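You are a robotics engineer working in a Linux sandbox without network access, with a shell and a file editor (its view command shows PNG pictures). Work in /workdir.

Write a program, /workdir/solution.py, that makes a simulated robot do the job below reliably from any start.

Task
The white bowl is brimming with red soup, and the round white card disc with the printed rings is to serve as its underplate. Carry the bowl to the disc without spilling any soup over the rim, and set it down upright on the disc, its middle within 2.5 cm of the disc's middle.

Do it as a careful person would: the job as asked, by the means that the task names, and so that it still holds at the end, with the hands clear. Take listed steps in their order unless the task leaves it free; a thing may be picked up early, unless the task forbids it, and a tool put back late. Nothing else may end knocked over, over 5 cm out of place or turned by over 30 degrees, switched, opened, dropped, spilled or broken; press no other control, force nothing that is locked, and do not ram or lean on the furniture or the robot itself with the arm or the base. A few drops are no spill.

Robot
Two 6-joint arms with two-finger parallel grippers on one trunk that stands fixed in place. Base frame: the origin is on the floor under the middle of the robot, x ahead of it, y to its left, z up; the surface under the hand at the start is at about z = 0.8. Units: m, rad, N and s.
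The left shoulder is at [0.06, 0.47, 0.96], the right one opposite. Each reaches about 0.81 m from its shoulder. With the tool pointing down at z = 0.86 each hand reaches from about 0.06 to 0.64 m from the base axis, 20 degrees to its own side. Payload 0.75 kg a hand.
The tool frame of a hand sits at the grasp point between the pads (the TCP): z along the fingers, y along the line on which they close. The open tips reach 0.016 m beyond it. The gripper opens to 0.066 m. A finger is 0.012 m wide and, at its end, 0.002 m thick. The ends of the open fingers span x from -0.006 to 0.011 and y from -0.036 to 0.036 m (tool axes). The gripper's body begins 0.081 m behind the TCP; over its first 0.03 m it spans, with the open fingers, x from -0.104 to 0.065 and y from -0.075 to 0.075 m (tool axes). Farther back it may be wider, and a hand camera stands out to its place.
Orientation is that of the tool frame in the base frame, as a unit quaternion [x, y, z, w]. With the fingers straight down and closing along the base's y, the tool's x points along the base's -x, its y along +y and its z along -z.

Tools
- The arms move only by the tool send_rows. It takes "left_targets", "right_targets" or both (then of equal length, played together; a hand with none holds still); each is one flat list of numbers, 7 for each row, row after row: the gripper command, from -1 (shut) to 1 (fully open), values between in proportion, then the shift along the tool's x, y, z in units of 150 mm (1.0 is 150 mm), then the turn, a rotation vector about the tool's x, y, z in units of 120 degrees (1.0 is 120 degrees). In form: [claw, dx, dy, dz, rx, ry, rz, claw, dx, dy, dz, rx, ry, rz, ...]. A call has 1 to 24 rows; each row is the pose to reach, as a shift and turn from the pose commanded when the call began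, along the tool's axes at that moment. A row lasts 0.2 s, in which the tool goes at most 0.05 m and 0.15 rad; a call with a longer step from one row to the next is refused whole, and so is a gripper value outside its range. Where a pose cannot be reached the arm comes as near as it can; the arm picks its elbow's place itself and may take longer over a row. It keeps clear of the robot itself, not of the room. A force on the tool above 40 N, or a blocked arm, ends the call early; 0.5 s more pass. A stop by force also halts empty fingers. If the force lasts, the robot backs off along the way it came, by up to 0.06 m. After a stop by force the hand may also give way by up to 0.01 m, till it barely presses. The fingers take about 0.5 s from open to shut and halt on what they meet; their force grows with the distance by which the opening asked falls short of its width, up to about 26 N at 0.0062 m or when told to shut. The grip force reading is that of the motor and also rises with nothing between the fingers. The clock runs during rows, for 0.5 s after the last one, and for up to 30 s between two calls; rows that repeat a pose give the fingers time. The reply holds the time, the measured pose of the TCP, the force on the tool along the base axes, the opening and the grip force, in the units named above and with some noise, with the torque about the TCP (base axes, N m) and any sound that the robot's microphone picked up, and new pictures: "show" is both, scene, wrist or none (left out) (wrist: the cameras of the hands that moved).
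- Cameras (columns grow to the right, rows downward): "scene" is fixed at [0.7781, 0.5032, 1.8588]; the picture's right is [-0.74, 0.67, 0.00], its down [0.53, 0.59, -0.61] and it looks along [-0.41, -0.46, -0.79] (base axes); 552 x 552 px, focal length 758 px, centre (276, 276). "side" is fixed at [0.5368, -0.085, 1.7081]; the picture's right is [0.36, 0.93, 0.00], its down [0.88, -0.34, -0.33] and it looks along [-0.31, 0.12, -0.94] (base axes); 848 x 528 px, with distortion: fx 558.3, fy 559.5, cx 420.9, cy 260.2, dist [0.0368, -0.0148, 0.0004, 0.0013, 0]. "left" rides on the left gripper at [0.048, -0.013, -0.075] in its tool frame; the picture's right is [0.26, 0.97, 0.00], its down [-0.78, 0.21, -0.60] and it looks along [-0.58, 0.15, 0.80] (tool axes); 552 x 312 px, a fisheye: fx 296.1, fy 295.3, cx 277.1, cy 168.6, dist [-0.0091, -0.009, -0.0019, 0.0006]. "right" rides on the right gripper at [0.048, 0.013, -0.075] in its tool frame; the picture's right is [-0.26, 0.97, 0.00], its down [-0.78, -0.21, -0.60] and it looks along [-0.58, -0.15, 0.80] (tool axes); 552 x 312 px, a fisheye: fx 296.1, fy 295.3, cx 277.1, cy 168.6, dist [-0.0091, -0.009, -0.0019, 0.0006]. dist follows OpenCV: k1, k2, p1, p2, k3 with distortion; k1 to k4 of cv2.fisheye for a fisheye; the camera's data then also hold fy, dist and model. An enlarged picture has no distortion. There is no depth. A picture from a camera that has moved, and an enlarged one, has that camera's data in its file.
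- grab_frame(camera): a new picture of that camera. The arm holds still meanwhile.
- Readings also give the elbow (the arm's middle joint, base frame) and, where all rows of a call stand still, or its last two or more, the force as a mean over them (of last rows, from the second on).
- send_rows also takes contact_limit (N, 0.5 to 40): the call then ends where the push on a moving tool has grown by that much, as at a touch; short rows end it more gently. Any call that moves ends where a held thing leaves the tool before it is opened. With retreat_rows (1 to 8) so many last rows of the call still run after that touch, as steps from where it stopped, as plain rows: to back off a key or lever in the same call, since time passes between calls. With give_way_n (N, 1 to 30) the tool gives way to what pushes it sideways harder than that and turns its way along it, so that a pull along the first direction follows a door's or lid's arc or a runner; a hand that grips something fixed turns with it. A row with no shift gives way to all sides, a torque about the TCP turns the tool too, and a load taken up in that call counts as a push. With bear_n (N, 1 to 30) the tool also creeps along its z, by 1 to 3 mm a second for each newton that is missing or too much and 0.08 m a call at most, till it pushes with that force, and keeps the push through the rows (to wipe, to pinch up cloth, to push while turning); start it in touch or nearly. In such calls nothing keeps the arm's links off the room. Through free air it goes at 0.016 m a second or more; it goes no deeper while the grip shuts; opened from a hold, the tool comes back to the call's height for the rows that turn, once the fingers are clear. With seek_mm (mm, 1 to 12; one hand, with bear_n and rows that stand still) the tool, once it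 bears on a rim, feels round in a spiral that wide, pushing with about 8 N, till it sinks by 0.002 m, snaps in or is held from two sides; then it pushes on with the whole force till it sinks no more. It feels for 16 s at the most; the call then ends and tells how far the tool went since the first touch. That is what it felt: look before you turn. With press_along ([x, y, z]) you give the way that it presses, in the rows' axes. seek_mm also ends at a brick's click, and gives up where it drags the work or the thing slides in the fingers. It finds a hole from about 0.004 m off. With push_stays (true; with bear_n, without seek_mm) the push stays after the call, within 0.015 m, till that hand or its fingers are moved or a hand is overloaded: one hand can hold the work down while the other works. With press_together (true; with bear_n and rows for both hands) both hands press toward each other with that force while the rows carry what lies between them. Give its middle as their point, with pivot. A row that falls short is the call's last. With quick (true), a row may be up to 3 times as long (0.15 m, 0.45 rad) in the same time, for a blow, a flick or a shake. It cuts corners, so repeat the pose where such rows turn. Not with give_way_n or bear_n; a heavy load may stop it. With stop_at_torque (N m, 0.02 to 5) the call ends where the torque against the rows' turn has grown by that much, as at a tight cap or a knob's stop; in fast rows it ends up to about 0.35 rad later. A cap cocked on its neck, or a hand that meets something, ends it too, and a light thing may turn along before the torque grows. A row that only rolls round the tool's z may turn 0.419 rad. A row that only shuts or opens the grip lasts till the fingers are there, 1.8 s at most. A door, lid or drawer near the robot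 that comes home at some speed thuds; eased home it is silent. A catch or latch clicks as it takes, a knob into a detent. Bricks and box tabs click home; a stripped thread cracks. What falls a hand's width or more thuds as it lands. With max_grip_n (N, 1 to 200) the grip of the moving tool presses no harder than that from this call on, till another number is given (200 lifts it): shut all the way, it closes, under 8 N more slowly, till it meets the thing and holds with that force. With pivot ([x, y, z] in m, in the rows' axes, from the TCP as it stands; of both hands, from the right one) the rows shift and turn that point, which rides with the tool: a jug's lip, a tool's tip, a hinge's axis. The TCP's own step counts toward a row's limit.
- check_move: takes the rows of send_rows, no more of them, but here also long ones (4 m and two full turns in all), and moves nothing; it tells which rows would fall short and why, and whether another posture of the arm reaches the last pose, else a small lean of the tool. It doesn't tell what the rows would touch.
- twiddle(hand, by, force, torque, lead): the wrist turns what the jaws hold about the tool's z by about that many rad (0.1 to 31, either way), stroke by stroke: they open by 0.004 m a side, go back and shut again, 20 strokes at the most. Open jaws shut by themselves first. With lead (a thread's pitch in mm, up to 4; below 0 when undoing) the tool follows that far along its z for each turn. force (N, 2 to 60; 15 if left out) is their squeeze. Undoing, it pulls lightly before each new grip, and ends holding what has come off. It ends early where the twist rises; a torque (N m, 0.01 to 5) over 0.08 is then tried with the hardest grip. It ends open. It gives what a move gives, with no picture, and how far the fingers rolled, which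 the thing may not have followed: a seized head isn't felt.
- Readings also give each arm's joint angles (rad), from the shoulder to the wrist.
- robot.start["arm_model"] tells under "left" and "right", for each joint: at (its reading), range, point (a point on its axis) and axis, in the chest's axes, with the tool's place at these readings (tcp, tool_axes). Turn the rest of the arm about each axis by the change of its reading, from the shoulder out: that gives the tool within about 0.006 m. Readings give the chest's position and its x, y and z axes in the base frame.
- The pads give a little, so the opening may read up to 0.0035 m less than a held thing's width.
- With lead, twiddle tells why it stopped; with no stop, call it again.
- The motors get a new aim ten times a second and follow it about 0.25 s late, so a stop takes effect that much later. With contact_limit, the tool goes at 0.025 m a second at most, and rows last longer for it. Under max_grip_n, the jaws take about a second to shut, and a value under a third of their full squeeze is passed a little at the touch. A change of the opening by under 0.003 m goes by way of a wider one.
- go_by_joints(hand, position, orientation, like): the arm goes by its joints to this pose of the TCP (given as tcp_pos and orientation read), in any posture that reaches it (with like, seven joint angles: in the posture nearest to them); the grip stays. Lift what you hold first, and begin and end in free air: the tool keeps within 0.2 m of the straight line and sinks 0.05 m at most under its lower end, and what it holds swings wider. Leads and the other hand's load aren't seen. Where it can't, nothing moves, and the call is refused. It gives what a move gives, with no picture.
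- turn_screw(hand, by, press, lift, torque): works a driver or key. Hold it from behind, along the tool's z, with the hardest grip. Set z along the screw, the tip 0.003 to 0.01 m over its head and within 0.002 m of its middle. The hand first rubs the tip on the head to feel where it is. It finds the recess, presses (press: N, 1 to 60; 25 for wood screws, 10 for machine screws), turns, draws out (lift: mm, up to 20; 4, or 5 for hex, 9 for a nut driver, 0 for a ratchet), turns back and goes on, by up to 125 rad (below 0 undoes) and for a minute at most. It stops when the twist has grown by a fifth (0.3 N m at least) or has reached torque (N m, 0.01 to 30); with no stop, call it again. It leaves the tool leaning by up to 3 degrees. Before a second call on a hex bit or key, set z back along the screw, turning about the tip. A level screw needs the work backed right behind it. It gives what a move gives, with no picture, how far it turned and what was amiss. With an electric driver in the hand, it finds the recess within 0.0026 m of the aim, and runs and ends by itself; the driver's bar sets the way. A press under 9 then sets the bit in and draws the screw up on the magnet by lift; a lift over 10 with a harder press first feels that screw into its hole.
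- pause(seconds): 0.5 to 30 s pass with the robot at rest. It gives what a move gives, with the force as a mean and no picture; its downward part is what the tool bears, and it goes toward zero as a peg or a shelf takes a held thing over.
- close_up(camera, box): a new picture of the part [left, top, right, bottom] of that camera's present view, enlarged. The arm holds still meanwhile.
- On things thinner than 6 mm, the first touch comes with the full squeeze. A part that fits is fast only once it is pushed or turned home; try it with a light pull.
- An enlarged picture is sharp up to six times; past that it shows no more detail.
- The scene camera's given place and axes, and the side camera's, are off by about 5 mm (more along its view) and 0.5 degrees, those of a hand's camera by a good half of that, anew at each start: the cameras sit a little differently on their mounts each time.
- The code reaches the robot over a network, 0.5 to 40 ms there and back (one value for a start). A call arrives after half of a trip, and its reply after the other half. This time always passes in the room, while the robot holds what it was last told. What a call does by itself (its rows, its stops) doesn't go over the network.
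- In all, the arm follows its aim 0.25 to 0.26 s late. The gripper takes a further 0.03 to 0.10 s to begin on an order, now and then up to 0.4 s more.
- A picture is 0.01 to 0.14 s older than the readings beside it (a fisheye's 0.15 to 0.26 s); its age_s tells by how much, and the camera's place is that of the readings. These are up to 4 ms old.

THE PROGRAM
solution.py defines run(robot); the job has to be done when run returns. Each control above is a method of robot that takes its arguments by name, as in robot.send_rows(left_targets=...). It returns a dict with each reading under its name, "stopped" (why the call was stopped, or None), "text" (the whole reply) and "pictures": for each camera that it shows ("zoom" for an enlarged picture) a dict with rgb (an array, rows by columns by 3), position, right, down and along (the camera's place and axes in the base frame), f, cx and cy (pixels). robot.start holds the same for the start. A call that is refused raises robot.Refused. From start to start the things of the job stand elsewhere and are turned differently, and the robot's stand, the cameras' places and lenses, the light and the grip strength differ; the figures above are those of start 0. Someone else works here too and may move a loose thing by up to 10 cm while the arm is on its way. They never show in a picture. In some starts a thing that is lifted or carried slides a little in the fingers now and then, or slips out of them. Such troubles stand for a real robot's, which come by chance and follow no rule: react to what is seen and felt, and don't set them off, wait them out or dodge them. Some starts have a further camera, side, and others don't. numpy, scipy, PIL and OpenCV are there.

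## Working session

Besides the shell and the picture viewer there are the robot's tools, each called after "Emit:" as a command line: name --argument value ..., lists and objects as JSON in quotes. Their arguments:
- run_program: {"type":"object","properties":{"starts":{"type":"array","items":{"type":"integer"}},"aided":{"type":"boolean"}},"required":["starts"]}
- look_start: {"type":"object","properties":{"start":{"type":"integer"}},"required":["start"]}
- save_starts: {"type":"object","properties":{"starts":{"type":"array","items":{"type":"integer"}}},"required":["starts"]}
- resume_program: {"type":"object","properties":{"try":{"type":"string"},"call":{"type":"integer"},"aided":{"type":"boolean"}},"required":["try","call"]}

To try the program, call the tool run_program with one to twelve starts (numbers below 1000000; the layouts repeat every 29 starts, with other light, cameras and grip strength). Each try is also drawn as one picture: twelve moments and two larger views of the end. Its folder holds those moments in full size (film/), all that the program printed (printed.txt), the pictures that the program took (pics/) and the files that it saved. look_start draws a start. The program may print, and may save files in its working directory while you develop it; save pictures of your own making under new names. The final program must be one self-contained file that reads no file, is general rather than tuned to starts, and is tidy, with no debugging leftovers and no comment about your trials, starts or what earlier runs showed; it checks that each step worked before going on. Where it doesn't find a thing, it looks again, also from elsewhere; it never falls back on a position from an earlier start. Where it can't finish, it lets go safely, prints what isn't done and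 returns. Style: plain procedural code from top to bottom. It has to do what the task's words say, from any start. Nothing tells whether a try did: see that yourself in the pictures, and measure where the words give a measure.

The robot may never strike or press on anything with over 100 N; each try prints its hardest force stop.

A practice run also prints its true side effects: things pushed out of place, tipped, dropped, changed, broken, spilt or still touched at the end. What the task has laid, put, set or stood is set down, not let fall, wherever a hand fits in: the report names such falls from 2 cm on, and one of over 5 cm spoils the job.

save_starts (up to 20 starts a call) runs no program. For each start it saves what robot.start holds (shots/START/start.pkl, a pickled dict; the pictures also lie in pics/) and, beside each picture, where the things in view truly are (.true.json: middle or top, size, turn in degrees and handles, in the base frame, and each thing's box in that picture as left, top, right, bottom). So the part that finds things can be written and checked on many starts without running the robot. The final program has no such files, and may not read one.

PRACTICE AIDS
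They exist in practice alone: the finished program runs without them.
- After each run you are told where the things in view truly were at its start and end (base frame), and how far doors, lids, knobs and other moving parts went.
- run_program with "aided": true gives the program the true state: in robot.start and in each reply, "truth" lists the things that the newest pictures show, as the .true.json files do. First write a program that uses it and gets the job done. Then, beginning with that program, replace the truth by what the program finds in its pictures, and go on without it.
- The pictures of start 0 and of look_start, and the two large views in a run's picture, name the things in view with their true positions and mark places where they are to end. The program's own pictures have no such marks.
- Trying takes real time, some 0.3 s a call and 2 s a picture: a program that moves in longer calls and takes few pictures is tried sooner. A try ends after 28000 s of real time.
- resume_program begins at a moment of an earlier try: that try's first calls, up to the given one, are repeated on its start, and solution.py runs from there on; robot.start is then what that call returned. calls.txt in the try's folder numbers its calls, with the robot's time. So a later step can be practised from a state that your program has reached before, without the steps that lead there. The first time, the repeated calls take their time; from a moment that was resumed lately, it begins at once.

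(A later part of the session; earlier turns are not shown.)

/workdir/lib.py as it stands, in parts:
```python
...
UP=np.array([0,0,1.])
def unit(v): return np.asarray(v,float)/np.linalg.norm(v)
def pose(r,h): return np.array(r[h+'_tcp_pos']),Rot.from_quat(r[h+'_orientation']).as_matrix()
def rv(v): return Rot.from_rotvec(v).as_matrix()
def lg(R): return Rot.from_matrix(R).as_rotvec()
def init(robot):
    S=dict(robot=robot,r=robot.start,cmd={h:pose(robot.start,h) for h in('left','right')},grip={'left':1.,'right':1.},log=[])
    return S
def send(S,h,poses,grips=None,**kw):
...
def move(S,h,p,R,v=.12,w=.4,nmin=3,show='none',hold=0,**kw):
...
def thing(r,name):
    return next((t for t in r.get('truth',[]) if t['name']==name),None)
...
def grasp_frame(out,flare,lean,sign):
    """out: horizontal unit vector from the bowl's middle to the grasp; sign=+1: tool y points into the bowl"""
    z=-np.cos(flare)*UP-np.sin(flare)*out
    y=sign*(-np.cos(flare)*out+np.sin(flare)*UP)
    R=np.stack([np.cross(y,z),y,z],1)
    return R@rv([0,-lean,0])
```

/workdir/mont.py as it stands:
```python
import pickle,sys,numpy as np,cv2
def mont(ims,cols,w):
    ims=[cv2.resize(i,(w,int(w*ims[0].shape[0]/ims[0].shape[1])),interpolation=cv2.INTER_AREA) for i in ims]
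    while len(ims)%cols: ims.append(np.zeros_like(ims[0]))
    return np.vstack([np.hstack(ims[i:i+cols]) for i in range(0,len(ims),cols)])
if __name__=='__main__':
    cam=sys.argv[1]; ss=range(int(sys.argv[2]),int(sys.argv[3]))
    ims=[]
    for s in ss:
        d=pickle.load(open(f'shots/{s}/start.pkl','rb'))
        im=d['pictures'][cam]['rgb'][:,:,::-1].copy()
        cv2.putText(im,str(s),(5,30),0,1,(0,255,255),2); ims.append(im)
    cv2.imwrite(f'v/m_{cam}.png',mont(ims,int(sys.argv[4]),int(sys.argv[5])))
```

Emit:
run_program --starts '[2]' --aided true

```text
start 2: the program ran to its end; ended at 30 s after 20 calls; force stops 0; side effects: bead bowl is still touched; picture: runs/004_start2/film.png
truly, at the start (base frame, m): bead bowl middle [0.386, 0.08, 0.826], turned 91.0 degrees; braiding disc middle [0.507, 0.208, 0.801], turned 88.0 degrees; gift box lid middle [0.545, 0.405, 0.824], turned -86.0 degrees; gift box middle [0.545, 0.405, 0.815], turned -86.0 degrees; dip dish middle [0.655, 0.35, 0.815], turned -90.0 degrees; copper wire reel middle [0.64, 0.435, 0.81], turned -90.0 degrees; crimp bead packet middle [0.695, 0.004, 0.802], turned -90.0 degrees; eye pin middle [0.694, -0.059, 0.801], turned -90.0 degrees; crimp tube packet middle [0.703, 0.082, 0.804], turned -90.0 degrees; eye pin bag middle [0.718, -0.058, 0.801], turned -90.0 degrees; tweezers middle [0.712, 0.207, 0.803], turned -90.0 degrees; drop earring middle [0.72, 0.029, 0.806], turned -90.0 degrees; tweezer leg middle [0.723, 0.209, 0.803], turned to -0.0 degrees (shut 0.0, open 8.0); spray bottle middle [0.305, 0.675, 0.935], turned 180.0 degrees; toggle bar middle [0.731, -0.001, 0.802], turned -90.0 degrees; eye pin bag zip middle [0.738, -0.06, 0.801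], turned to -0.0 degrees (shut 0.0, open 80.0)
truly, at the end (base frame, m): bead bowl middle [0.379, 0.087, 0.828], turned 88.0 degrees; braiding disc middle [0.507, 0.208, 0.801], turned 88.0 degrees; gift box lid middle [0.545, 0.405, 0.824], turned -86.0 degrees; gift box middle [0.545, 0.405, 0.815], turned -86.0 degrees; crimp tube packet middle [0.703, 0.082, 0.804], turned -90.0 degrees; steel bench block middle [0.545, -0.42, 0.81], turned -85.0 degrees; crimp bead packet middle [0.695, 0.004, 0.802], turned -90.0 degrees; chasing hammer middle [0.273, -0.647, 0.812], turned 88.0 degrees; head pin bag middle [0.731, 0.155, 0.803], turned -90.0 degrees; tweezers middle [0.712, 0.207, 0.803], turned -90.0 degrees; order card middle [0.385, -0.585, 0.8], turned -87.0 degrees; tweezer leg middle [0.723, 0.209, 0.803], turned to -0.0 degrees (shut 0.0, open 8.0); drop earring middle [0.72, 0.029, 0.806], turned -90.0 degrees; eye pin middle [0.693, -0.055, 0.801], turned -87.0 degrees; eye pin middle [0.694, -0.059, 0.801], turned -90.0 degrees; rubber stamp middle [0.54, -0.53, 0.839], turned -10.0 degrees
truly, parts that move: tweezer leg turns from 0 (shut) to 8 (open) degrees: -0 at the start, -0 to -0 on the way, -0 at the end; eye pin bag zip turns from 0 (shut) to 80 (open) degrees: -0 at the start, -0 to -0 on the way, -0 at the end
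2 ([0.386, 0.08, 0.826], 0, 91.0, [0.8, 0.851])
half     t14.6 p [0.3509 0.1228 0.8449] lag mm [ 2.4 -1.9  6.6] deg [-0.4 -0.6 -0.3] F [-0.5, -0.8, 5.7] T [0.36, 0.21, -0.06] op 0.0169 0.1 ([0.386, 0.08, 0.826], 0, 91.0, [0.8, 0.851])
shut     t18.1 p [0.3518 0.1242 0.844 ] lag mm [ 3.3 -0.5  5.7] deg [-0.3 -0.5  0.5] F [-2.1, 4.2, 2.5] T [-0.28, -0.18, 0.09] op 0.004 33.1 ([0.385, 0.079, 0.826], 0, 89.0, [0.8, 0.851])
shut     t19.2 p [0.3519 0.1242 0.8439] lag mm [ 3.4 -0.5  5.6] deg [-0.3 -0.5  0.5] F [1.6, -1.8, 4.4] T [0.07, 0.17, 0.04] op 0.004 33.0 ([0.385, 0.079, 0.826], 0, 89.0, [0.8, 0.851])
lift0    t20.4 p [0.3519 0.1242 0.8439] lag mm [ 3.4 -0.5  2.6] deg [-0.3 -0.5  0.5] F [0.5, 0.3, 4.3] T [-0.18, 0.07, 0.03] op 0.004 32.8 ([0.385, 0.079, 0.826], 0, 89.0, [0.8, 0.851])
lift1    t21.5 p [0.3516 0.1244 0.844 ] lag mm [ 3.1 -0.3 -0.3] deg [-0.3 -0.4  0.6] F [-0.5, 2.8, -3.0] T [-0.66, -0.42, 0.03] op 0.004 32.7 ([0.385, 0.08, 0.826], 0, 89.0, [0.8, 0.851])
lift2    t22.6 p [0.3506 0.1251 0.8443] lag mm [ 2.1  0.4 -3. ] deg [ 0.  -0.1  0.6] F [-0.5, 1.6, -3.5] T [-0.67, -0.5, 0.12] op 0.004 32.5 ([0.384, 0.08, 0.826], 0, 89.0, [0.8, 0.851])
lift3    t23.7 p [0.3502 0.1256 0.8446] lag mm [ 1.7  0.9 -5.7] deg [ 0.3 -0.   0.5] F [-0.4, -0.2, -5.4] T [-0.61, -0.48, 0.09] op 0.004 32.9 ([0.384, 0.081, 0.826], 0, 89.0, [0.8, 0.852])
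lift4    t24.9 p [0.3495 0.1261 0.8451] lag mm [ 1.   1.4 -8.2] deg [0.5 0.1 0.5] F [2.7, 0.2, -8.0] T [-0.63, -0.45, 0.09] op 0.004 32.5 ([0.383, 0.082, 0.826], 1, 89.0, [0.8, 0.852])
lift5    t26.0 p [0.3488 0.1267 0.8458] lag mm [  0.3   2.  -10.5] deg [0.8 0.4 0.5] F [0.2, -1.5, -8.3] T [-0.53, -0.37, 0.08] op 0.004 33.1 ([0.382, 0.082, 0.826], 1, 89.0, [0.799, 0.853])
lift6    t27.1 p [0.348  0.1277 0.8476] lag mm [ -0.5   3.  -11.7] deg [1.3 0.8 0.4] F [1.4, -1.9, -9.8] T [-0.37, -0.32, 0.09] op 0.004 32.8 ([0.381, 0.084, 0.827], 2, 88.0, [0.798, 0.856])
lift7    t28.2 p [0.3479 0.1276 0.8484] lag mm [ -0.6   2.9 -13.9] deg [1.3 0.8 0.4] F [8.0, -10.3, -10.3] T [-0.29, -0.24, 0.04] op 0.004 33.2 ([0.381, 0.084, 0.827], 3, 88.0, [0.797, 0.857])
lift8    t29.4 p [0.3468 0.129  0.8495] lag mm [ -1.7   4.3 -15.8] deg [1.6 0.9 0.2] F [3.6, -2.4, -12.1] T [-0.33, -0.25, 0.0] op 0.004 33.1 ([0.38, 0.085, 0.828], 4, 88.0, [0.797, 0.858])
lift9    t30.5 p [0.3458 0.1302 0.8508] lag mm [ -2.7   5.5 -17.5] deg [2.1 1.3 0.2] F [0.4, 0.1, -13.6] T [-0.23, -0.17, 0.02] op 0.004 33.0 ([0.379, 0.087, 0.828], 5, 88.0, [0.796, 0.86])
```

```bash
cd /workdir; head -12 runs/004_start2/printed.txt; ls runs/004_start2/pics/*.png | xargs -n1 basename | tr '\n' ' '; cat > pm.py <<'E'
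import sys,glob,cv2,os
from mont import mont
d,cam,cols,w=sys.argv[1],sys.argv[2],int(sys.argv[3]),int(sys.argv[4])
fs=sorted(glob.glob(f'{d}/pics/*_{cam}.png'))
if len(sys.argv)>5: fs=[fs[i] for i in eval(sys.argv[5])]
ims=[]
for f in fs:
    im=cv2.imread(f);cv2.putText(im,os.path.basename(f)[:3],(5,25),0,.8,(0,255,255),2);ims.append(im)
cv2.imwrite('v/pm.png',mont(ims,cols,w))
E
python3 pm.py runs/004_start2 left 3 552 "[1,3,4,5,6,7,12,15,18]"
```

```text
hi       t5.7 p [0.3492 0.1242 0.9496] lag mm [-0.3  0.5  4.4] deg [-0.  -0.1 -0.1] F [-4.4, 7.3, 2.8] T [0.31, 0.34, 0.01] op 0.066 0.2 ([0.386, 0.08, 0.826], 0, 91.0, [0.8, 0.851])
[0.874, 0.195, 0.0, 1.717, 0.0, 0.969, 1.569]
hi       t7.9 p [0.349  0.1231 0.9442] lag mm [ 0.6 -1.5  5.8] deg [-0.3 -0.4 -0.2] F [1.5, -2.2, 5.5] T [0.25, 0.08, -0.01] op 0.066 0.1 ([0.386, 0.08, 0.826], 0, 91.0, [0.8, 0.851])
mid      t9.6 p [0.3494 0.1236 0.8853] lag mm [ 1.  -1.   6.9] deg [-0.3 -0.4 -0.2] F [1.1, -1.0, 6.4] T [0.32, 0.23, -0.06] op 0.066 0.0 ([0.386, 0.08, 0.826], 0, 91.0, [0.8, 0.851])
mid      t10.9 p [0.3499 0.1247 0.8841] lag mm [1.4 0.  5.8] deg [-0.1 -0.7 -0.2] F [-0.4, 1.9, 4.3] T [0.09, 0.13, 0.03] op 0.066 0.0 ([0.386, 0.08, 0.826], 0, 91.0, [0.8, 0.851])
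low      t12.9 p [0.351  0.123  0.8454] lag mm [ 2.5 -1.7  7.1] deg [-0.2 -0.6 -0.1] F [0.2, 0.0, 5.8] T [0.37, 0.27, 0.0] op 0.066 0.2 ([0.386, 0.08, 0.826], 0, 91.0, [0.8, 0.851])
half     t14.6 p [0.3509 0.1228 0.8449] lag mm [ 2.4 -1.9  6.6] deg [-0.4 -0.6 -0.3] F [-0.5, -0.8, 5.7] T [0.36, 0.21, -0.06] op 0.0169 0.1 ([0.386, 0.08, 0.826], 0, 91.0, [0.8, 0.851])
shut     t18.1 p [0.3518 0.1242 0.844 ] lag mm [ 3.3 -0.5  5.7] deg [-0.3 -0.5  0.5] F [-2.1, 4.2, 2.5] T [-0.28, -0.18, 0.09] op 0.004 33.1 ([0.385, 0.079, 0.826], 0, 89.0, [0.8, 0.851])
shut     t19.2 p [0.3519 0.1242 0.8439] lag mm [ 3.4 -0.5  5.6] deg [-0.3 -0.5  0.5] F [1.6, -1.8, 4.4] T [0.07, 0.17, 0.04] op 0.004 33.0 ([0.385, 0.079, 0.826], 0, 89.0, [0.8, 0.851])
lift0    t20.4 p [0.3519 0.1242 0.8439] lag mm [ 3.4 -0.5  2.6] deg [-0.3 -0.5  0.5] F [0.5, 0.3, 4.3] T [-0.18, 0.07, 0.03] op 0.004 32.8 ([0.385, 0.079, 0.826], 0, 89.0, [0.8, 0.851])
lift1    t21.5 p [0.3516 0.1244 0.844 ] lag mm [ 3.1 -0.3 -0.3] deg [-0.3 -0.4  0.6] F [-0.5, 2.8, -3.0] T [-0.66, -0.42, 0.03] op 0.004 32.7 ([0.385, 0.08, 0.826], 0, 89.0, [0.8, 0.851])
lift2    t22.6 p [0.3506 0.1251 0.8443] lag mm [ 2.1  0.4 -3. ] deg [ 0.  -0.1  0.6] F [-0.5, 1.6, -3.5] T [-0.67, -0.5, 0.12] op 0.004 32.5 ([0.384, 0.08, 0.826], 0, 89.0, [0.8, 0.851])
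000_left.png 000_right.png 000_scene.png 000_side.png 002_left.png 002_scene.png 003_left.png 004_left.png 005_left.png 006_left.png 006_scene.png 007_left.png 007_scene.png 008_left.png 008_scene.png 009_left.png 009_scene.png 010_left.png 010_scene.png 011_left.png 011_scene.png 012_left.png 012_scene.png 013_left.png 013_scene.png 014_left.png 014_scene.png 015_left.png 015_scene.png 016_left.png 016_scene.png 017_left.png 017_scene.png 018_left.png 018_scene.png 019_left.png 019_scene.png 020_left.png 020_scene.png 
```

View /workdir/v/pm.png

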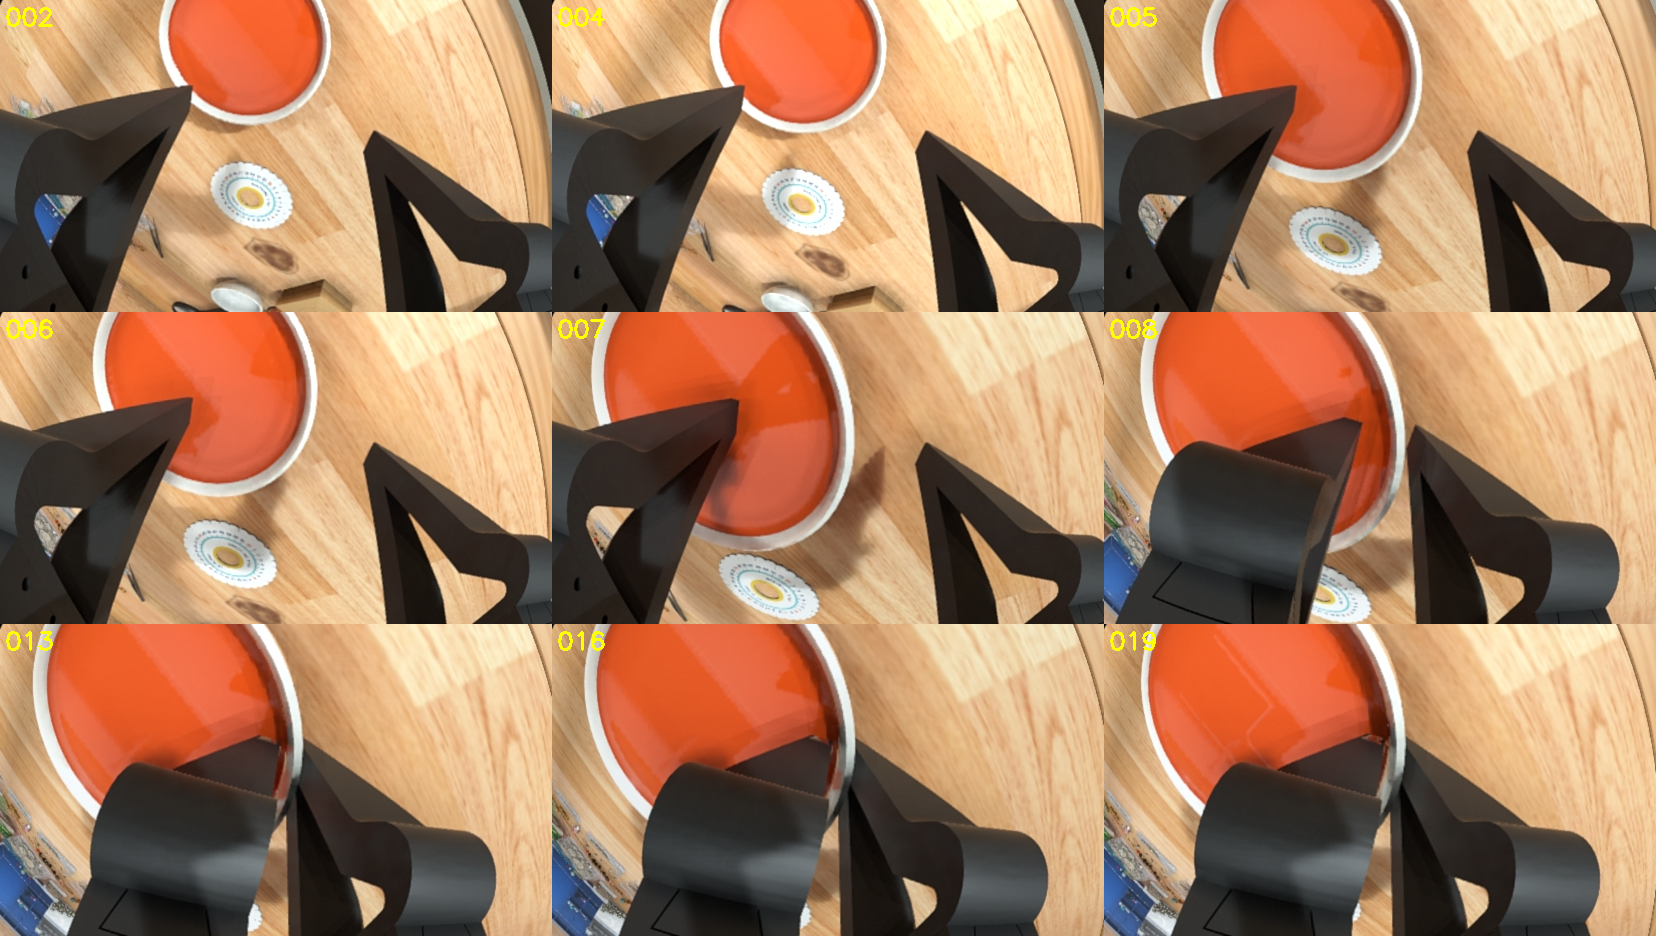

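View /workdir/runs/004_start2/film.png

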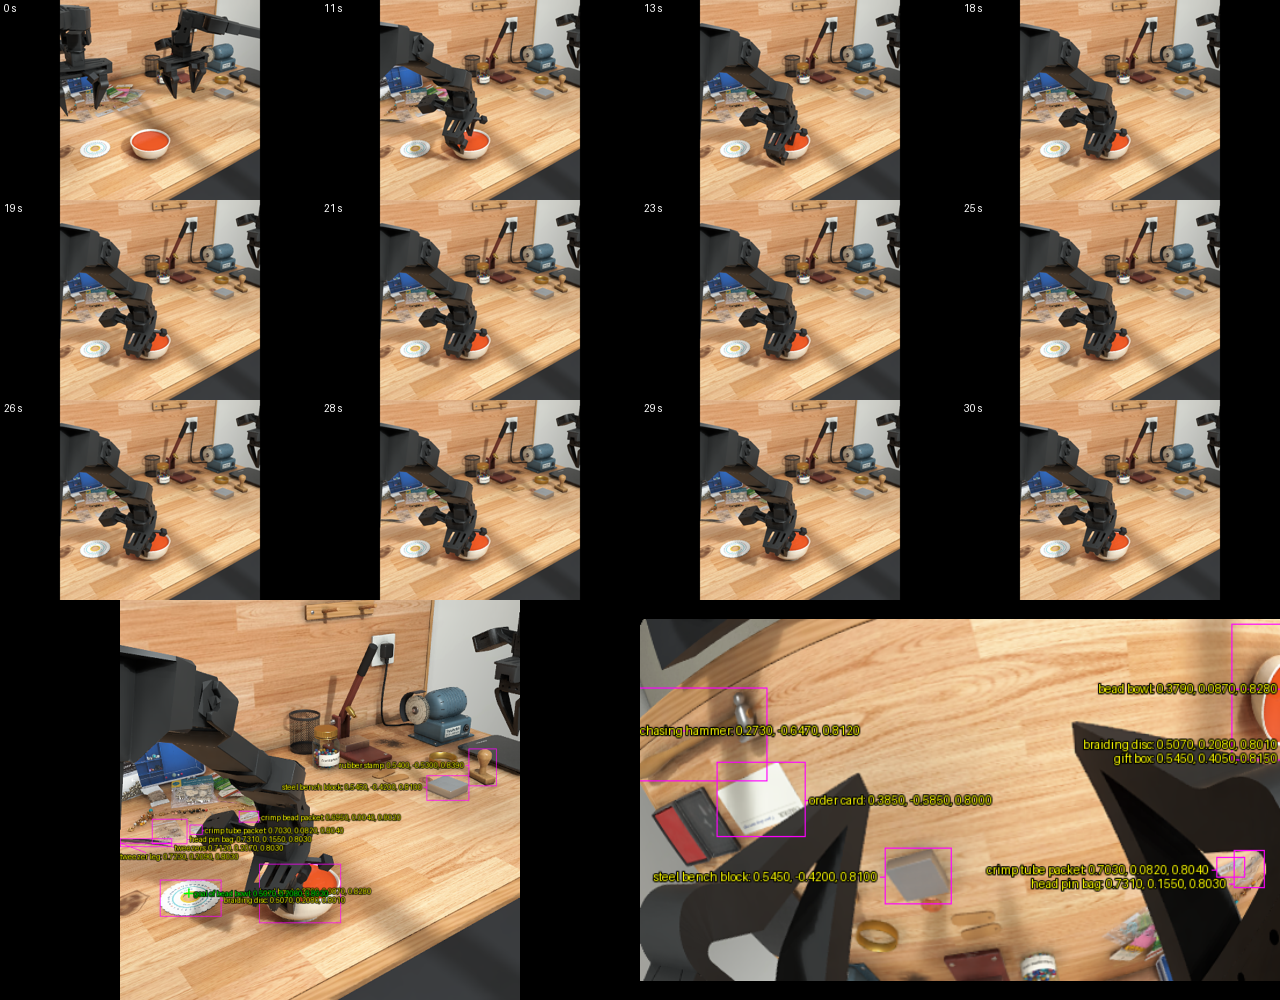

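```bash
cd /workdir; cat > vis0.py <<'E'
import numpy as np, cv2, json
from scipy.optimize import least_squares
from scipy.ndimage import map_coordinates, gaussian_filter1d
from lib import *
def load(path):
    c=json.load(open(path[:-4]+'.json'));c={k:(np.array(v) if isinstance(v,list) else v) for k,v in c.items()}
    c['rgb']=cv2.imread(path)[:,:,::-1].copy();return c
def project(c,P):
    d=P-c['position'];x,y,z=d@c['right'],d@c['down'],d@c['along']
    m=c.get('model')
    if m=='fisheye':
        r=np.hypot(x,y)+1e-12;t=np.arctan2(r,z);k=c['dist'];t2=t*t
        s=t*(1+t2*(k[0]+t2*(k[1]+t2*(k[2]+t2*k[3]))))/r;u,v=x*s,y*s
    else:
        u,v=x/z,y/z
        if m:
            k1,k2,p1,p2,k3=c['dist'];r2=u*u+v*v;s=1+r2*(k1+r2*(k2+r2*k3))
            u,v=u*s+2*p1*u*v+p2*(r2+2*u*u),v*s+p1*(r2+2*v*v)+2*p2*u*v
    return np.stack([c['cx']+c['f']*u,c['cy']+c.get('fy',c['f'])*v],-1)
E
python3 - <<'E'
import cv2,numpy as np
a=[cv2.resize(cv2.imread(f'/workdir/runs/004_start2/pics/{n}_left.png')[:260,:380],None,fx=2.5,fy=2.5,interpolation=cv2.INTER_CUBIC) for n in('007','008','010','020')]
cv2.imwrite('/workdir/v/a.png',np.vstack([np.hstack(a[:2]),np.hstack(a[2:])]))
im=cv2.imread('/workdir/runs/004_start2/pics/010_left.png')
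print(im[60,25:55,::-1].T)
E
```

```text
[[193 193 188 182 183 187 184 173 179 241 239 233 230 226 221 218 217 215
  212 208 202 201 205 172 184 197 203 209 212 216]
 [153 153 146 139 140 145 144 138 155 230 237 233 230 225 221 218 217 215
  212 205 193 180 159  92  78  81  84  91  96 101]
 [110 109 102  94  95  99  99  98 128 215 228 225 222 217 212 210 209 206
  203 197 185 170 146  72  49  46  50  59  65  69]]
```

View /workdir/v/a.png

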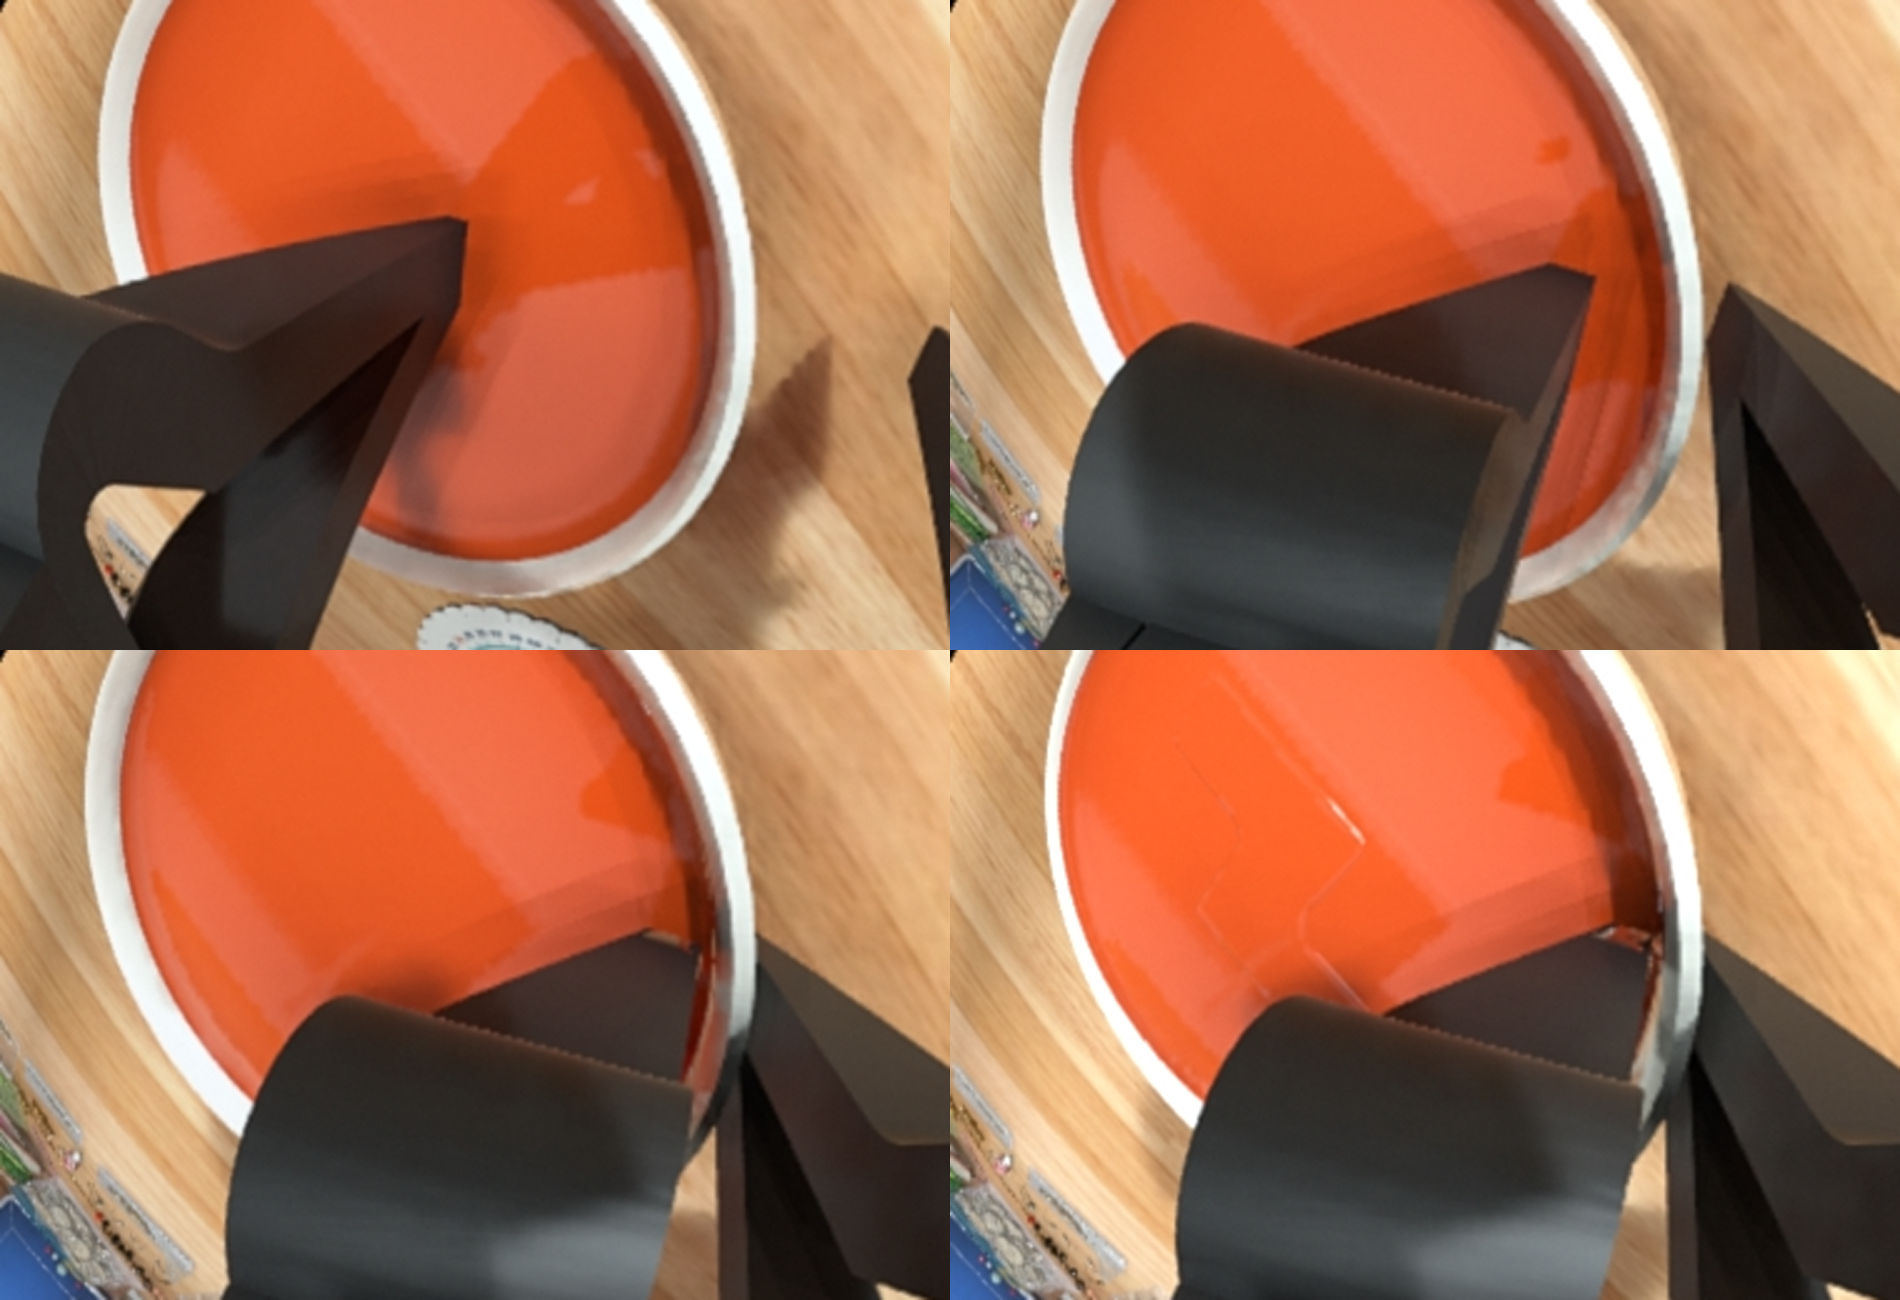

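```bash
cd /workdir; cat >> vis0.py <<'E'
def rays(c,uv):
    u=(uv[...,0]-c['cx'])/c['f'];v=(uv[...,1]-c['cy'])/c.get('fy',c['f']);m=c.get('model')
    if m=='fisheye':
        td=np.hypot(u,v)+1e-12;t=td.copy();k=c['dist']
        for _ in range(6):
            t2=t*t;t=td/(1+t2*(k[0]+t2*(k[1]+t2*(k[2]+t2*k[3]))))
        d=np.stack([u/td*np.sin(t),v/td*np.sin(t),np.cos(t)],-1)
    else:
        if m:
            p=cv2.undistortPoints(np.stack([u,v],-1).reshape(-1,1,2),np.eye(3),np.array(c['dist'],float)).reshape(u.shape+(2,));u,v=p[...,0],p[...,1]
        d=np.stack([u,v,np.ones_like(u)],-1);d/=np.linalg.norm(d,axis=-1,keepdims=True)
    return d@np.stack([c['right'],c['down'],c['along']])
def sample(c,P):
    uv=project(c,P).astype(np.float32)
    return cv2.remap(c['rgb'].astype(np.float32),uv[...,0]-OFF,uv[...,1]-OFF,cv2.INTER_LINEAR,borderValue=0)
OFF=0.0
RO=.0597
def basis(n):
    e1=unit(np.cross([0,1.,0],n));return e1,np.cross(n,e1)
def edges(c,cen,n,w):
    az=np.linspace(0,2*np.pi,120,endpoint=False);e1,e2=basis(n)
    dirs=np.cos(az)[:,None]*e1+np.sin(az)[:,None]*e2
    rr=np.arange(RO-.016-w,RO+.003+w,.0001)
    P=cen+dirs[:,None]*rr[None,:,None]
    im=sample(c,P)
    B=gaussian_filter1d(im[...,2],3,axis=1,order=1)
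    out=[];inn=[]
    for i in range(len(az)):
        m=np.abs(rr-RO)<w
        j=np.argmin(np.where(m,B[i],0))
        if j<20 or j>len(rr)-15: continue
        a,b=im[i,j-12],im[i,j+12]
        if a[2]<90 or a[2]<.72*a[0] or b[0]<60 or b[2]>.8*b[0]: continue
        out.append(P[i,j])
        k=np.argmax(B[i,:j-10])
        s=im[i,max(k-10,0)]
        if s[0]>70 and s[1]<.6*s[0]: inn.append(P[i,k])
    return np.array(out),np.array(inn)
def fit(c,cen,n,free=True):
    for w in(.012,.005,.002,.002):
        out,inn=edges(c,cen,n,w)
        d=out-c['position'];d/=np.linalg.norm(d,axis=1,keepdims=True);e1,e2=basis(n)
        def un(p): return cen+p[:3]*1e-3,unit(n+(p[3]*e1+p[4]*e2)*.01)
        def res(p):
            ce,nn=un(p);t=((ce-c['position'])@nn)/(d@nn);Q=c['position']+d*t[:,None]
            return np.r_[(np.linalg.norm(Q-ce,axis=1)-RO)*1e3,p[3:]*(.01 if free and w<.01 else 3)]
        s=least_squares(res,np.zeros(5),loss='soft_l1',f_scale=.15);cen,n=un(s.x)
    return cen,n,s.fun[:-2],out,inn
def heights(c,cen,n,inn,RI=.0570,K=.3):
    d=inn-c['position'];d/=np.linalg.norm(d,axis=1,keepdims=True)
    hs=np.linspace(0,.016,161);o=c['position']-cen
    t=(-hs[None]-o@n)/(d@n)[:,None];Q=o+d[:,None]*t[...,None];Q2=Q-(Q@n)[...,None]*n
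    g=np.linalg.norm(Q2,axis=2)-(RI-K*hs)
    j=np.argmin(np.abs(g),1);e1,e2=basis(n);q=Q2[np.arange(len(j)),j]
    return np.degrees(np.arctan2(q@e2,q@e1)),hs[j],(g[:,-1]-g[:,0])/.016
if __name__=='__main__':
    log=pickle.load(open('runs/004_start2/log.pkl','rb'))
    cen=np.array([.386,.08,.851]);n=UP
    for tag,r,cmd in log:
        c=r['pictures']['left'];cen,n,res,out,inn=fit(c,cen,n)
        p,R=pose(r,'left');b=thing(r,'bead bowl')
        print(tag,len(out),'rms %.2f'%np.sqrt(np.median(res**2)),'cen',np.round(cen*1e3,1),'n',np.round(np.degrees(n[:2]),1),'in tool',np.round(R.T@(cen-p)*1e3,1),np.round(np.degrees((R.T@n)[:2]),1),b['centre'],b['tilt'])
        if tag in('low','lift0','lift9'):
            a,h,sl=heights(c,cen,n,inn);print(np.c_[a,h*1e3,sl][::3].round(1).T)
E
python3 vis0.py
```

```text
hi 77 rms 0.10 cen [383.9  78.9 847.7] n [2.2 2.2] in tool [  2.4 -28.5 113.2] [ -3.2 -14.6] [0.386, 0.08, 0.826] 0
hi 76 rms 0.10 cen [383.   81.4 848.2] n [2.1 2.2] in tool [  0.3 -26.9 106.7] [ -2.8 -14.6] [0.386, 0.08, 0.826] 0
mid 69 rms 0.10 cen [386.9  83.6 845.9] n [1.8 1.8] in tool [ -3.3 -42.6  52.3] [ -2.3 -14.7] [0.386, 0.08, 0.826] 0
mid 68 rms 0.10 cen [387.5  84.2 848. ] n [1.5 1.6] in tool [ -2.7 -43.9  49.2] [ -2.4 -14.6] [0.386, 0.08, 0.826] 0
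low 65 rms 0.10 cen [389.2  85.7 847.1] n [1.3 1.7] in tool [ -5.3 -51.7  12.1] [ -2.3 -14.3] [0.386, 0.08, 0.826] 0
[[ 40.6  49.1  57.7  69.1  78.   87.   95.9 104.8 -81.7 -72.7 -64.2 -55.5 -47.2 -38.8]
 [  4.8   4.8   4.8   5.1   5.1   5.2   5.5   5.9   4.6   4.8   4.6   4.8   4.6   4.7]
 [  1.8   1.7   1.5   1.3   1.2   1.    0.8   0.7   1.4   1.5   1.6   1.8   1.9   1.9]]
half 54 rms 0.10 cen [389.5  85.6 848.6] n [1.1 1.8] in tool [ -5.9 -52.4  10.4] [ -2.  -14.4] [0.386, 0.08, 0.826] 0
shut 47 rms 0.20 cen [388.5  88.5 850.2] n [2.7 2.8] in tool [ -4.6 -50.8   7.3] [ -3.9 -14.5] [0.385, 0.079, 0.826] 0
shut 45 rms 0.20 cen [388.3  89.1 850.7] n [3.1 2.8] in tool [ -4.8 -50.4   6.6] [ -4.2 -14.8] [0.385, 0.079, 0.826] 0
lift0 47 rms 0.23 cen [388.3  89.4 851.1] n [3.4 2.8] in tool [ -5.  -50.2   6.1] [ -4.5 -15. ] [0.385, 0.079, 0.826] 0
[[ -0.3   7.4 -74.3 -65.5 -56.9 -48.4 -40.1 -32.1 -24.  -16.   -2.9]
 [  5.8   6.    5.1   5.2   5.3   5.4   5.5   5.3   5.4   5.6   5.8]
 [  2.3   2.2   1.6   1.7   1.8   2.    2.1   2.2   2.2   2.2   2.3]]
lift1 47 rms 0.23 cen [388.2  88.5 850.6] n [3.1 2.4] in tool [ -4.3 -51.1   6.8] [ -3.9 -14.9] [0.385, 0.08, 0.826] 0
lift2 47 rms 0.18 cen [387.8  88.4 850.1] n [2.6 1.9] in tool [ -4.2 -51.9   7.5] [ -3.2 -14.6] [0.384, 0.08, 0.826] 0
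lift3 47 rms 0.22 cen [387.   87.6 849.7] n [2.  1.7] in tool [ -3.2 -52.4   8.1] [ -2.8 -14.1] [0.384, 0.081, 0.826] 0
lift4 48 rms 0.22 cen [386.   90.4 850.9] n [3.1 2.1] in tool [ -4.5 -50.7   6.7] [ -3.8 -14.2] [0.383, 0.082, 0.826] 1
lift5 46 rms 0.21 cen [385.5  91.9 851.4] n [3.8 2.1] in tool [ -5.3 -50.2   6.4] [ -4.4 -14.3] [0.382, 0.082, 0.826] 1
lift6 47 rms 0.18 cen [384.6  91.9 852.5] n [4.5 0.9] in tool [ -4.7 -50.8   6.7] [ -4.2 -15. ] [0.381, 0.084, 0.827] 2
lift7 47 rms 0.28 cen [384.4  92.2 853. ] n [4.9 0.5] in tool [ -4.8 -50.4   6.9] [ -4.2 -15.6] [0.381, 0.084, 0.827] 3
lift8 45 rms 0.19 cen [383.4  93.9 853.4] n [5.7 0.2] in tool [ -5.2 -50.1   7.3] [ -4.7 -15.9] [0.38, 0.085, 0.828] 4
lift9 47 rms 0.21 cen [382.3  94.2 853.5] n [ 5.6 -0.7] in tool [ -4.6 -50.5   8. ] [ -4.1 -16. ] [0.379, 0.087, 0.828] 5
[[  0.8   8.8 -78.  -69.3 -60.6 -51.6 -42.6 -33.7 -24.7 -16.1  -7.5]
 [  3.7   4.4   1.3   1.1   1.    1.1   1.4   1.6   2.2   2.5   3.2]
 [  2.3   2.3   1.7   1.8   2.    2.1   2.2   2.3   2.3   2.3   2.3]]
```

```bash
cd /workdir; cat >> lib.py <<'E'
J6=[0,1,3,4,5,6]
def arm(start,h):
    m=start['arm_model'][h];A=np.array(start['chest axes']).T;o=np.array(start['chest position'])
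    T=np.array(m['tool_axes']).T;U,_,V=np.linalg.svd(A@T)
    return dict(at=np.array(m['at'])[J6],rng=np.array(m['range'])[J6],pt=np.array(m['point'])[J6]@A.T+o,ax=np.array([unit(A@m['axis'][j]) for j in J6]),p=A@m['tcp']+o,R=U@V)
def fk(a,q):
    R=np.eye(3);t=np.zeros(3);W=[];P=[]
    for j in range(6):
        W.append(R@a['ax'][j]);P.append(R@a['pt'][j]+t)
        Rj=rv(a['ax'][j]*(q[j]-a['at'][j]));t=t+R@(a['pt'][j]-Rj@a['pt'][j]);R=R@Rj
    p=R@a['p']+t;W=np.array(W)
    return p,R@a['R'],np.vstack([np.cross(W,p-np.array(P)).T,W.T])
def ik(a,p,R,q):
    q=np.array(q,float)
    for i in range(60):
        pp,RR,J=fk(a,q);e=np.r_[p-pp,lg(R@RR.T)]
        if np.abs(e).max()<1e-6: break
        dq=np.linalg.solve(J.T@J+1e-6*np.eye(6),J.T@e);q=np.clip(q+dq*min(1,.3/np.abs(dq).max()),a['rng'][:,0],a['rng'][:,1])
    return q,np.abs(e).max()
def joints(r,h): return np.array(r[h+'_joint angles'])[J6]
E
cat > e2.py <<'E'
def run(robot):
    S=init(robot)
    move(S,'right',np.array([.3,-.35,1.05]),S['cmd']['right'][1])
    h='left';a=arm(robot.start,h)
    print('fk',fk(a,joints(robot.start,h))[:2],pose(robot.start,h))
    def show(tag):
        r=S['r'];qr=joints(r,h);qm,_=ik(a,*pose(r,h),qr);qc,_=ik(a,*S['cmd'][h],qr)
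        print('%-6s'%tag,'q',np.degrees(qm).round(2),'read-ik',np.degrees(qr-qm).round(1),'lag',np.degrees(qc-qm).round(2))
        return qc
    def jmove(q1,n=8):
        q0,_=ik(a,*S['cmd'][h],joints(S['r'],h))
        send(S,h,[fk(a,q0+(q1-q0)*(1-np.cos(np.pi*i/n))/2)[:2] for i in range(1,n+1)],show='none')
    for D in(.5,.68):
        out=unit([-.7,.7,0]);b=np.array([.06,.47,.93])-out*D
        R=grasp_frame(out,np.radians(15),0,-1)
        move(S,h,b+out*.058,R);qc=show('at')
        for j in range(6):
            for k,d in enumerate((4,-1,-1,-1,-1,-4,1,1,1,1)):
                qc=qc.copy();qc[j]+=np.radians(d);jmove(qc,4);show('j%d %+d'%(j,d))
        robot_r=robot.pause(seconds=3);S['r']=robot_r;show('pause')
        robot_r=robot.pause(seconds=10);S['r']=robot_r;show('pause')
E
cat lib.py e2.py > solution.py
```

```text
(no output)
```

Emit:
run_program --starts '[2]' --aided true

```text
start 2: the program ran to its end; ended at 196 s after 127 calls; force stops 0; side effects: none; picture: runs/005_start2/film.png
truly, at the start (base frame, m): bead bowl middle [0.386, 0.08, 0.826], turned 91.0 degrees; braiding disc middle [0.507, 0.208, 0.801], turned 88.0 degrees; gift box lid middle [0.545, 0.405, 0.824], turned -86.0 degrees; gift box middle [0.545, 0.405, 0.815], turned -86.0 degrees; dip dish middle [0.655, 0.35, 0.815], turned -90.0 degrees; copper wire reel middle [0.64, 0.435, 0.81], turned -90.0 degrees; crimp bead packet middle [0.695, 0.004, 0.802], turned -90.0 degrees; eye pin middle [0.694, -0.059, 0.801], turned -90.0 degrees; crimp tube packet middle [0.703, 0.082, 0.804], turned -90.0 degrees; eye pin bag middle [0.718, -0.058, 0.801], turned -90.0 degrees; tweezers middle [0.712, 0.207, 0.803], turned -90.0 degrees; drop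 earring middle [0.72, 0.029, 0.806], turned -90.0 degrees; tweezer leg middle [0.723, 0.209, 0.803], turned to -0.0 degrees (shut 0.0, open 8.0); spray bottle middle [0.305, 0.675, 0.935], turned 180.0 degrees; toggle bar middle [0.731, -0.001, 0.802], turned -90.0 degrees; eye pin bag zip middle [0.738, -0.06, 0.801], turned to -0.0 degrees (shut 0.0, open 80.0)
truly, at the end (base frame, m): bead bowl middle [0.386, 0.08, 0.826], turned 91.0 degrees; braiding disc middle [0.507, 0.208, 0.801], turned 88.0 degrees; crimp bead packet middle [0.695, 0.004, 0.802], turned -90.0 degrees; crimp tube packet middle [0.703, 0.082, 0.804], turned -90.0 degrees; eye pin middle [0.694, -0.059, 0.801], turned -90.0 degrees; drop earring middle [0.72, 0.029, 0.806], turned -90.0 degrees; eye pin bag middle [0.718, -0.058, 0.801], turned -90.0 degrees; eye pin bag zip middle [0.738, -0.06, 0.801], turned to -0.0 degrees (shut 0.0, open 80.0); head pin bag middle [0.731, 0.155, 0.803], turned -90.0 degrees; cord hank middle [0.757, -0.049, 0.807], turned -90.0 degrees; green zip bag middle [0.762, -0.059, 0.807], turned -90.0 degrees; tweezers middle [0.712, 0.207, 0.803], turned -90.0 degrees; tweezer leg middle [0.723, 0.209, 0.803], turned to -0.0 degrees (shut 0.0, open 8.0); green bag zip middle [0.769, -0.087, 0.809], turned to -0.0 degrees (shut 0.0, open 80.0); head pin bag zip middle [0.764, 0.151, 0.803], turned to -0.0 degrees (shut 0.0, open 80.0); glitter yarn hank middle [0.791, -0.081, 0.803], turned -90.0 degrees
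truly, parts that move: tweezer leg turns from 0 (shut) to 8 (open) degrees: -0 at the start, -0 to -0 on the way, -0 at the end; eye pin bag zip turns from 0 (shut) to 80 (open) degrees: -0 at the start, -0 to -0 on the way, -0 at the end; dark bracelet last link turns from 0 (shut) to 100 (open) degrees: -0 at the start, -0 to -0 on the way, -0 at the end; dark bracelet fifth link turns from 0 (shut) to 100 (open) degrees: -0 at the start, -0 to -0 on the way, -0 at the end; green bag zip turns from 0 (shut) to 80 (open) degrees: -0 at the start, -0 to -0 on the way, -0 at the end; head pin bag zip turns from 0 (shut) to 80 (open) degrees: -0 at the start, -0 to -0 on the way, -0 at the end
 -0.1] lag [-0.07 -0.54 -0.71  0.11  0.34 -0.11]
j4 -1  q [45.05 51.71 34.54 -0.18 80.48 89.99] read-ik [ 0.  -0.   0.1  0.  -0.1  0. ] lag [-0.05 -0.57  0.25  0.23 -0.41 -0.04]
j4 -1  q [45.08 51.71 35.54 -0.19 78.85 90.07] read-ik [ 0.  -0.   0.   0.1 -0.1 -0.1] lag [-0.08 -0.57 -0.76  0.24  0.22 -0.12]
j4 -4  q [45.01 51.67 35.33 -0.12 75.37 89.96] read-ik [ 0.1  0.  -0.  -0.1  0.   0. ] lag [-0.01 -0.53 -0.54  0.17 -0.3  -0.01]
j4 +1  q [45.05 51.65 35.38 -0.24 75.92 89.97] read-ik [ 0.   0.  -0.1 -0.  -0.   0. ] lag [-0.05 -0.51 -0.6   0.29  0.15 -0.01]
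j4 +1  q [45.04 52.02 33.08 -0.11 78.14 89.94] read-ik [ 0.1 -0.1  0.2 -0.1 -0.2  0.1] lag [-0.04 -0.88  1.71  0.16 -1.08  0.01]
j4 +1  q [45.06 51.95 34.65 -0.22 78.11 89.99] read-ik [ 0.   0.1 -0.  -0.1 -0.   0. ] lag [-0.07 -0.81  0.13  0.28 -0.04 -0.04]
j4 +1  q [45.11 51.89 34.95 -0.31 78.97 90.  ] read-ik [-0.   0.1 -0.2  0.1  0.   0. ] lag [-0.11 -0.75 -0.16  0.36  0.1  -0.05]
j5 +4  q [45.03 51.97 35.22 -0.07 78.76 93.68] read-ik [ 0.1  0.1 -0.  -0.   0.  -0. ] lag [-0.03 -0.83 -0.44  0.12  0.31  0.27]
j5 -1  q [45.04 52.06 35.08 -0.18 78.89 93.4 ] read-ik [ 0.  -0.   0.2  0.  -0.1 -0. ] lag [-0.05 -0.92 -0.29  0.23  0.18 -0.45]
j5 -1  q [45.08 51.96 34.64 -0.3  79.34 92.6 ] read-ik [ 0.   0.1 -0.   0.  -0.  -0.1] lag [-0.08 -0.82  0.15  0.36 -0.27 -0.65]
j5 -1  q [45.07 52.05 35.13 -0.08 78.91 91.3 ] read-ik [ 0.  -0.   0.2 -0.  -0.1 -0. ] lag [-0.07 -0.91 -0.35  0.13  0.16 -0.34]
j5 -1  q [45.06 52.04 34.65 -0.12 79.46 90.41] read-ik [ 0.  -0.   0.1  0.  -0.2 -0. ] lag [-0.07 -0.9   0.14  0.17 -0.39 -0.46]
j5 -4  q [45.08 51.86 34.42 -0.01 79.43 85.96] read-ik [ 0.   0.2 -0.2  0.   0.1  0. ] lag [-0.08 -0.72  0.37  0.06 -0.37 -0.01]
j5 +1  q [45.06 51.77 35.21 -0.06 78.87 86.82] read-ik [-0.1  0.3 -0.3  0.1  0.3 -0. ] lag [-0.06 -0.63 -0.43  0.11  0.2   0.13]
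j5 +1  q [45.03 51.77 34.93  0.01 79.36 87.63] read-ik [-0.1  0.3 -0.3 -0.   0.2 -0. ] lag [-0.03 -0.63 -0.15  0.04 -0.29  0.33]
j5 +1  q [45.02 52.11 34.2  -0.04 79.65 88.4 ] read-ik [-0.  -0.1  0.3  0.  -0.2  0. ] lag [-0.03 -0.97  0.59  0.09 -0.58  0.56]
j5 +1  q [45.   51.97 34.49  0.07 79.47 89.6 ] read-ik [-0.   0.1  0.1 -0.1 -0.1  0. ] lag [ 0.   -0.83  0.3  -0.02 -0.4   0.35]
pause  q [45.   51.89 34.55  0.01 79.35 89.62] read-ik [-0.   0.1 -0.2 -0.   0.1  0.1] lag [-0.01 -0.75  0.24  0.04 -0.28  0.34]
pause  q [44.98 51.93 34.31  0.04 79.43 89.74] read-ik [-0.1  0.1 -0.1  0.1  0.1 -0. ] lag [ 0.02 -0.79  0.48  0.01 -0.36  0.21]
```

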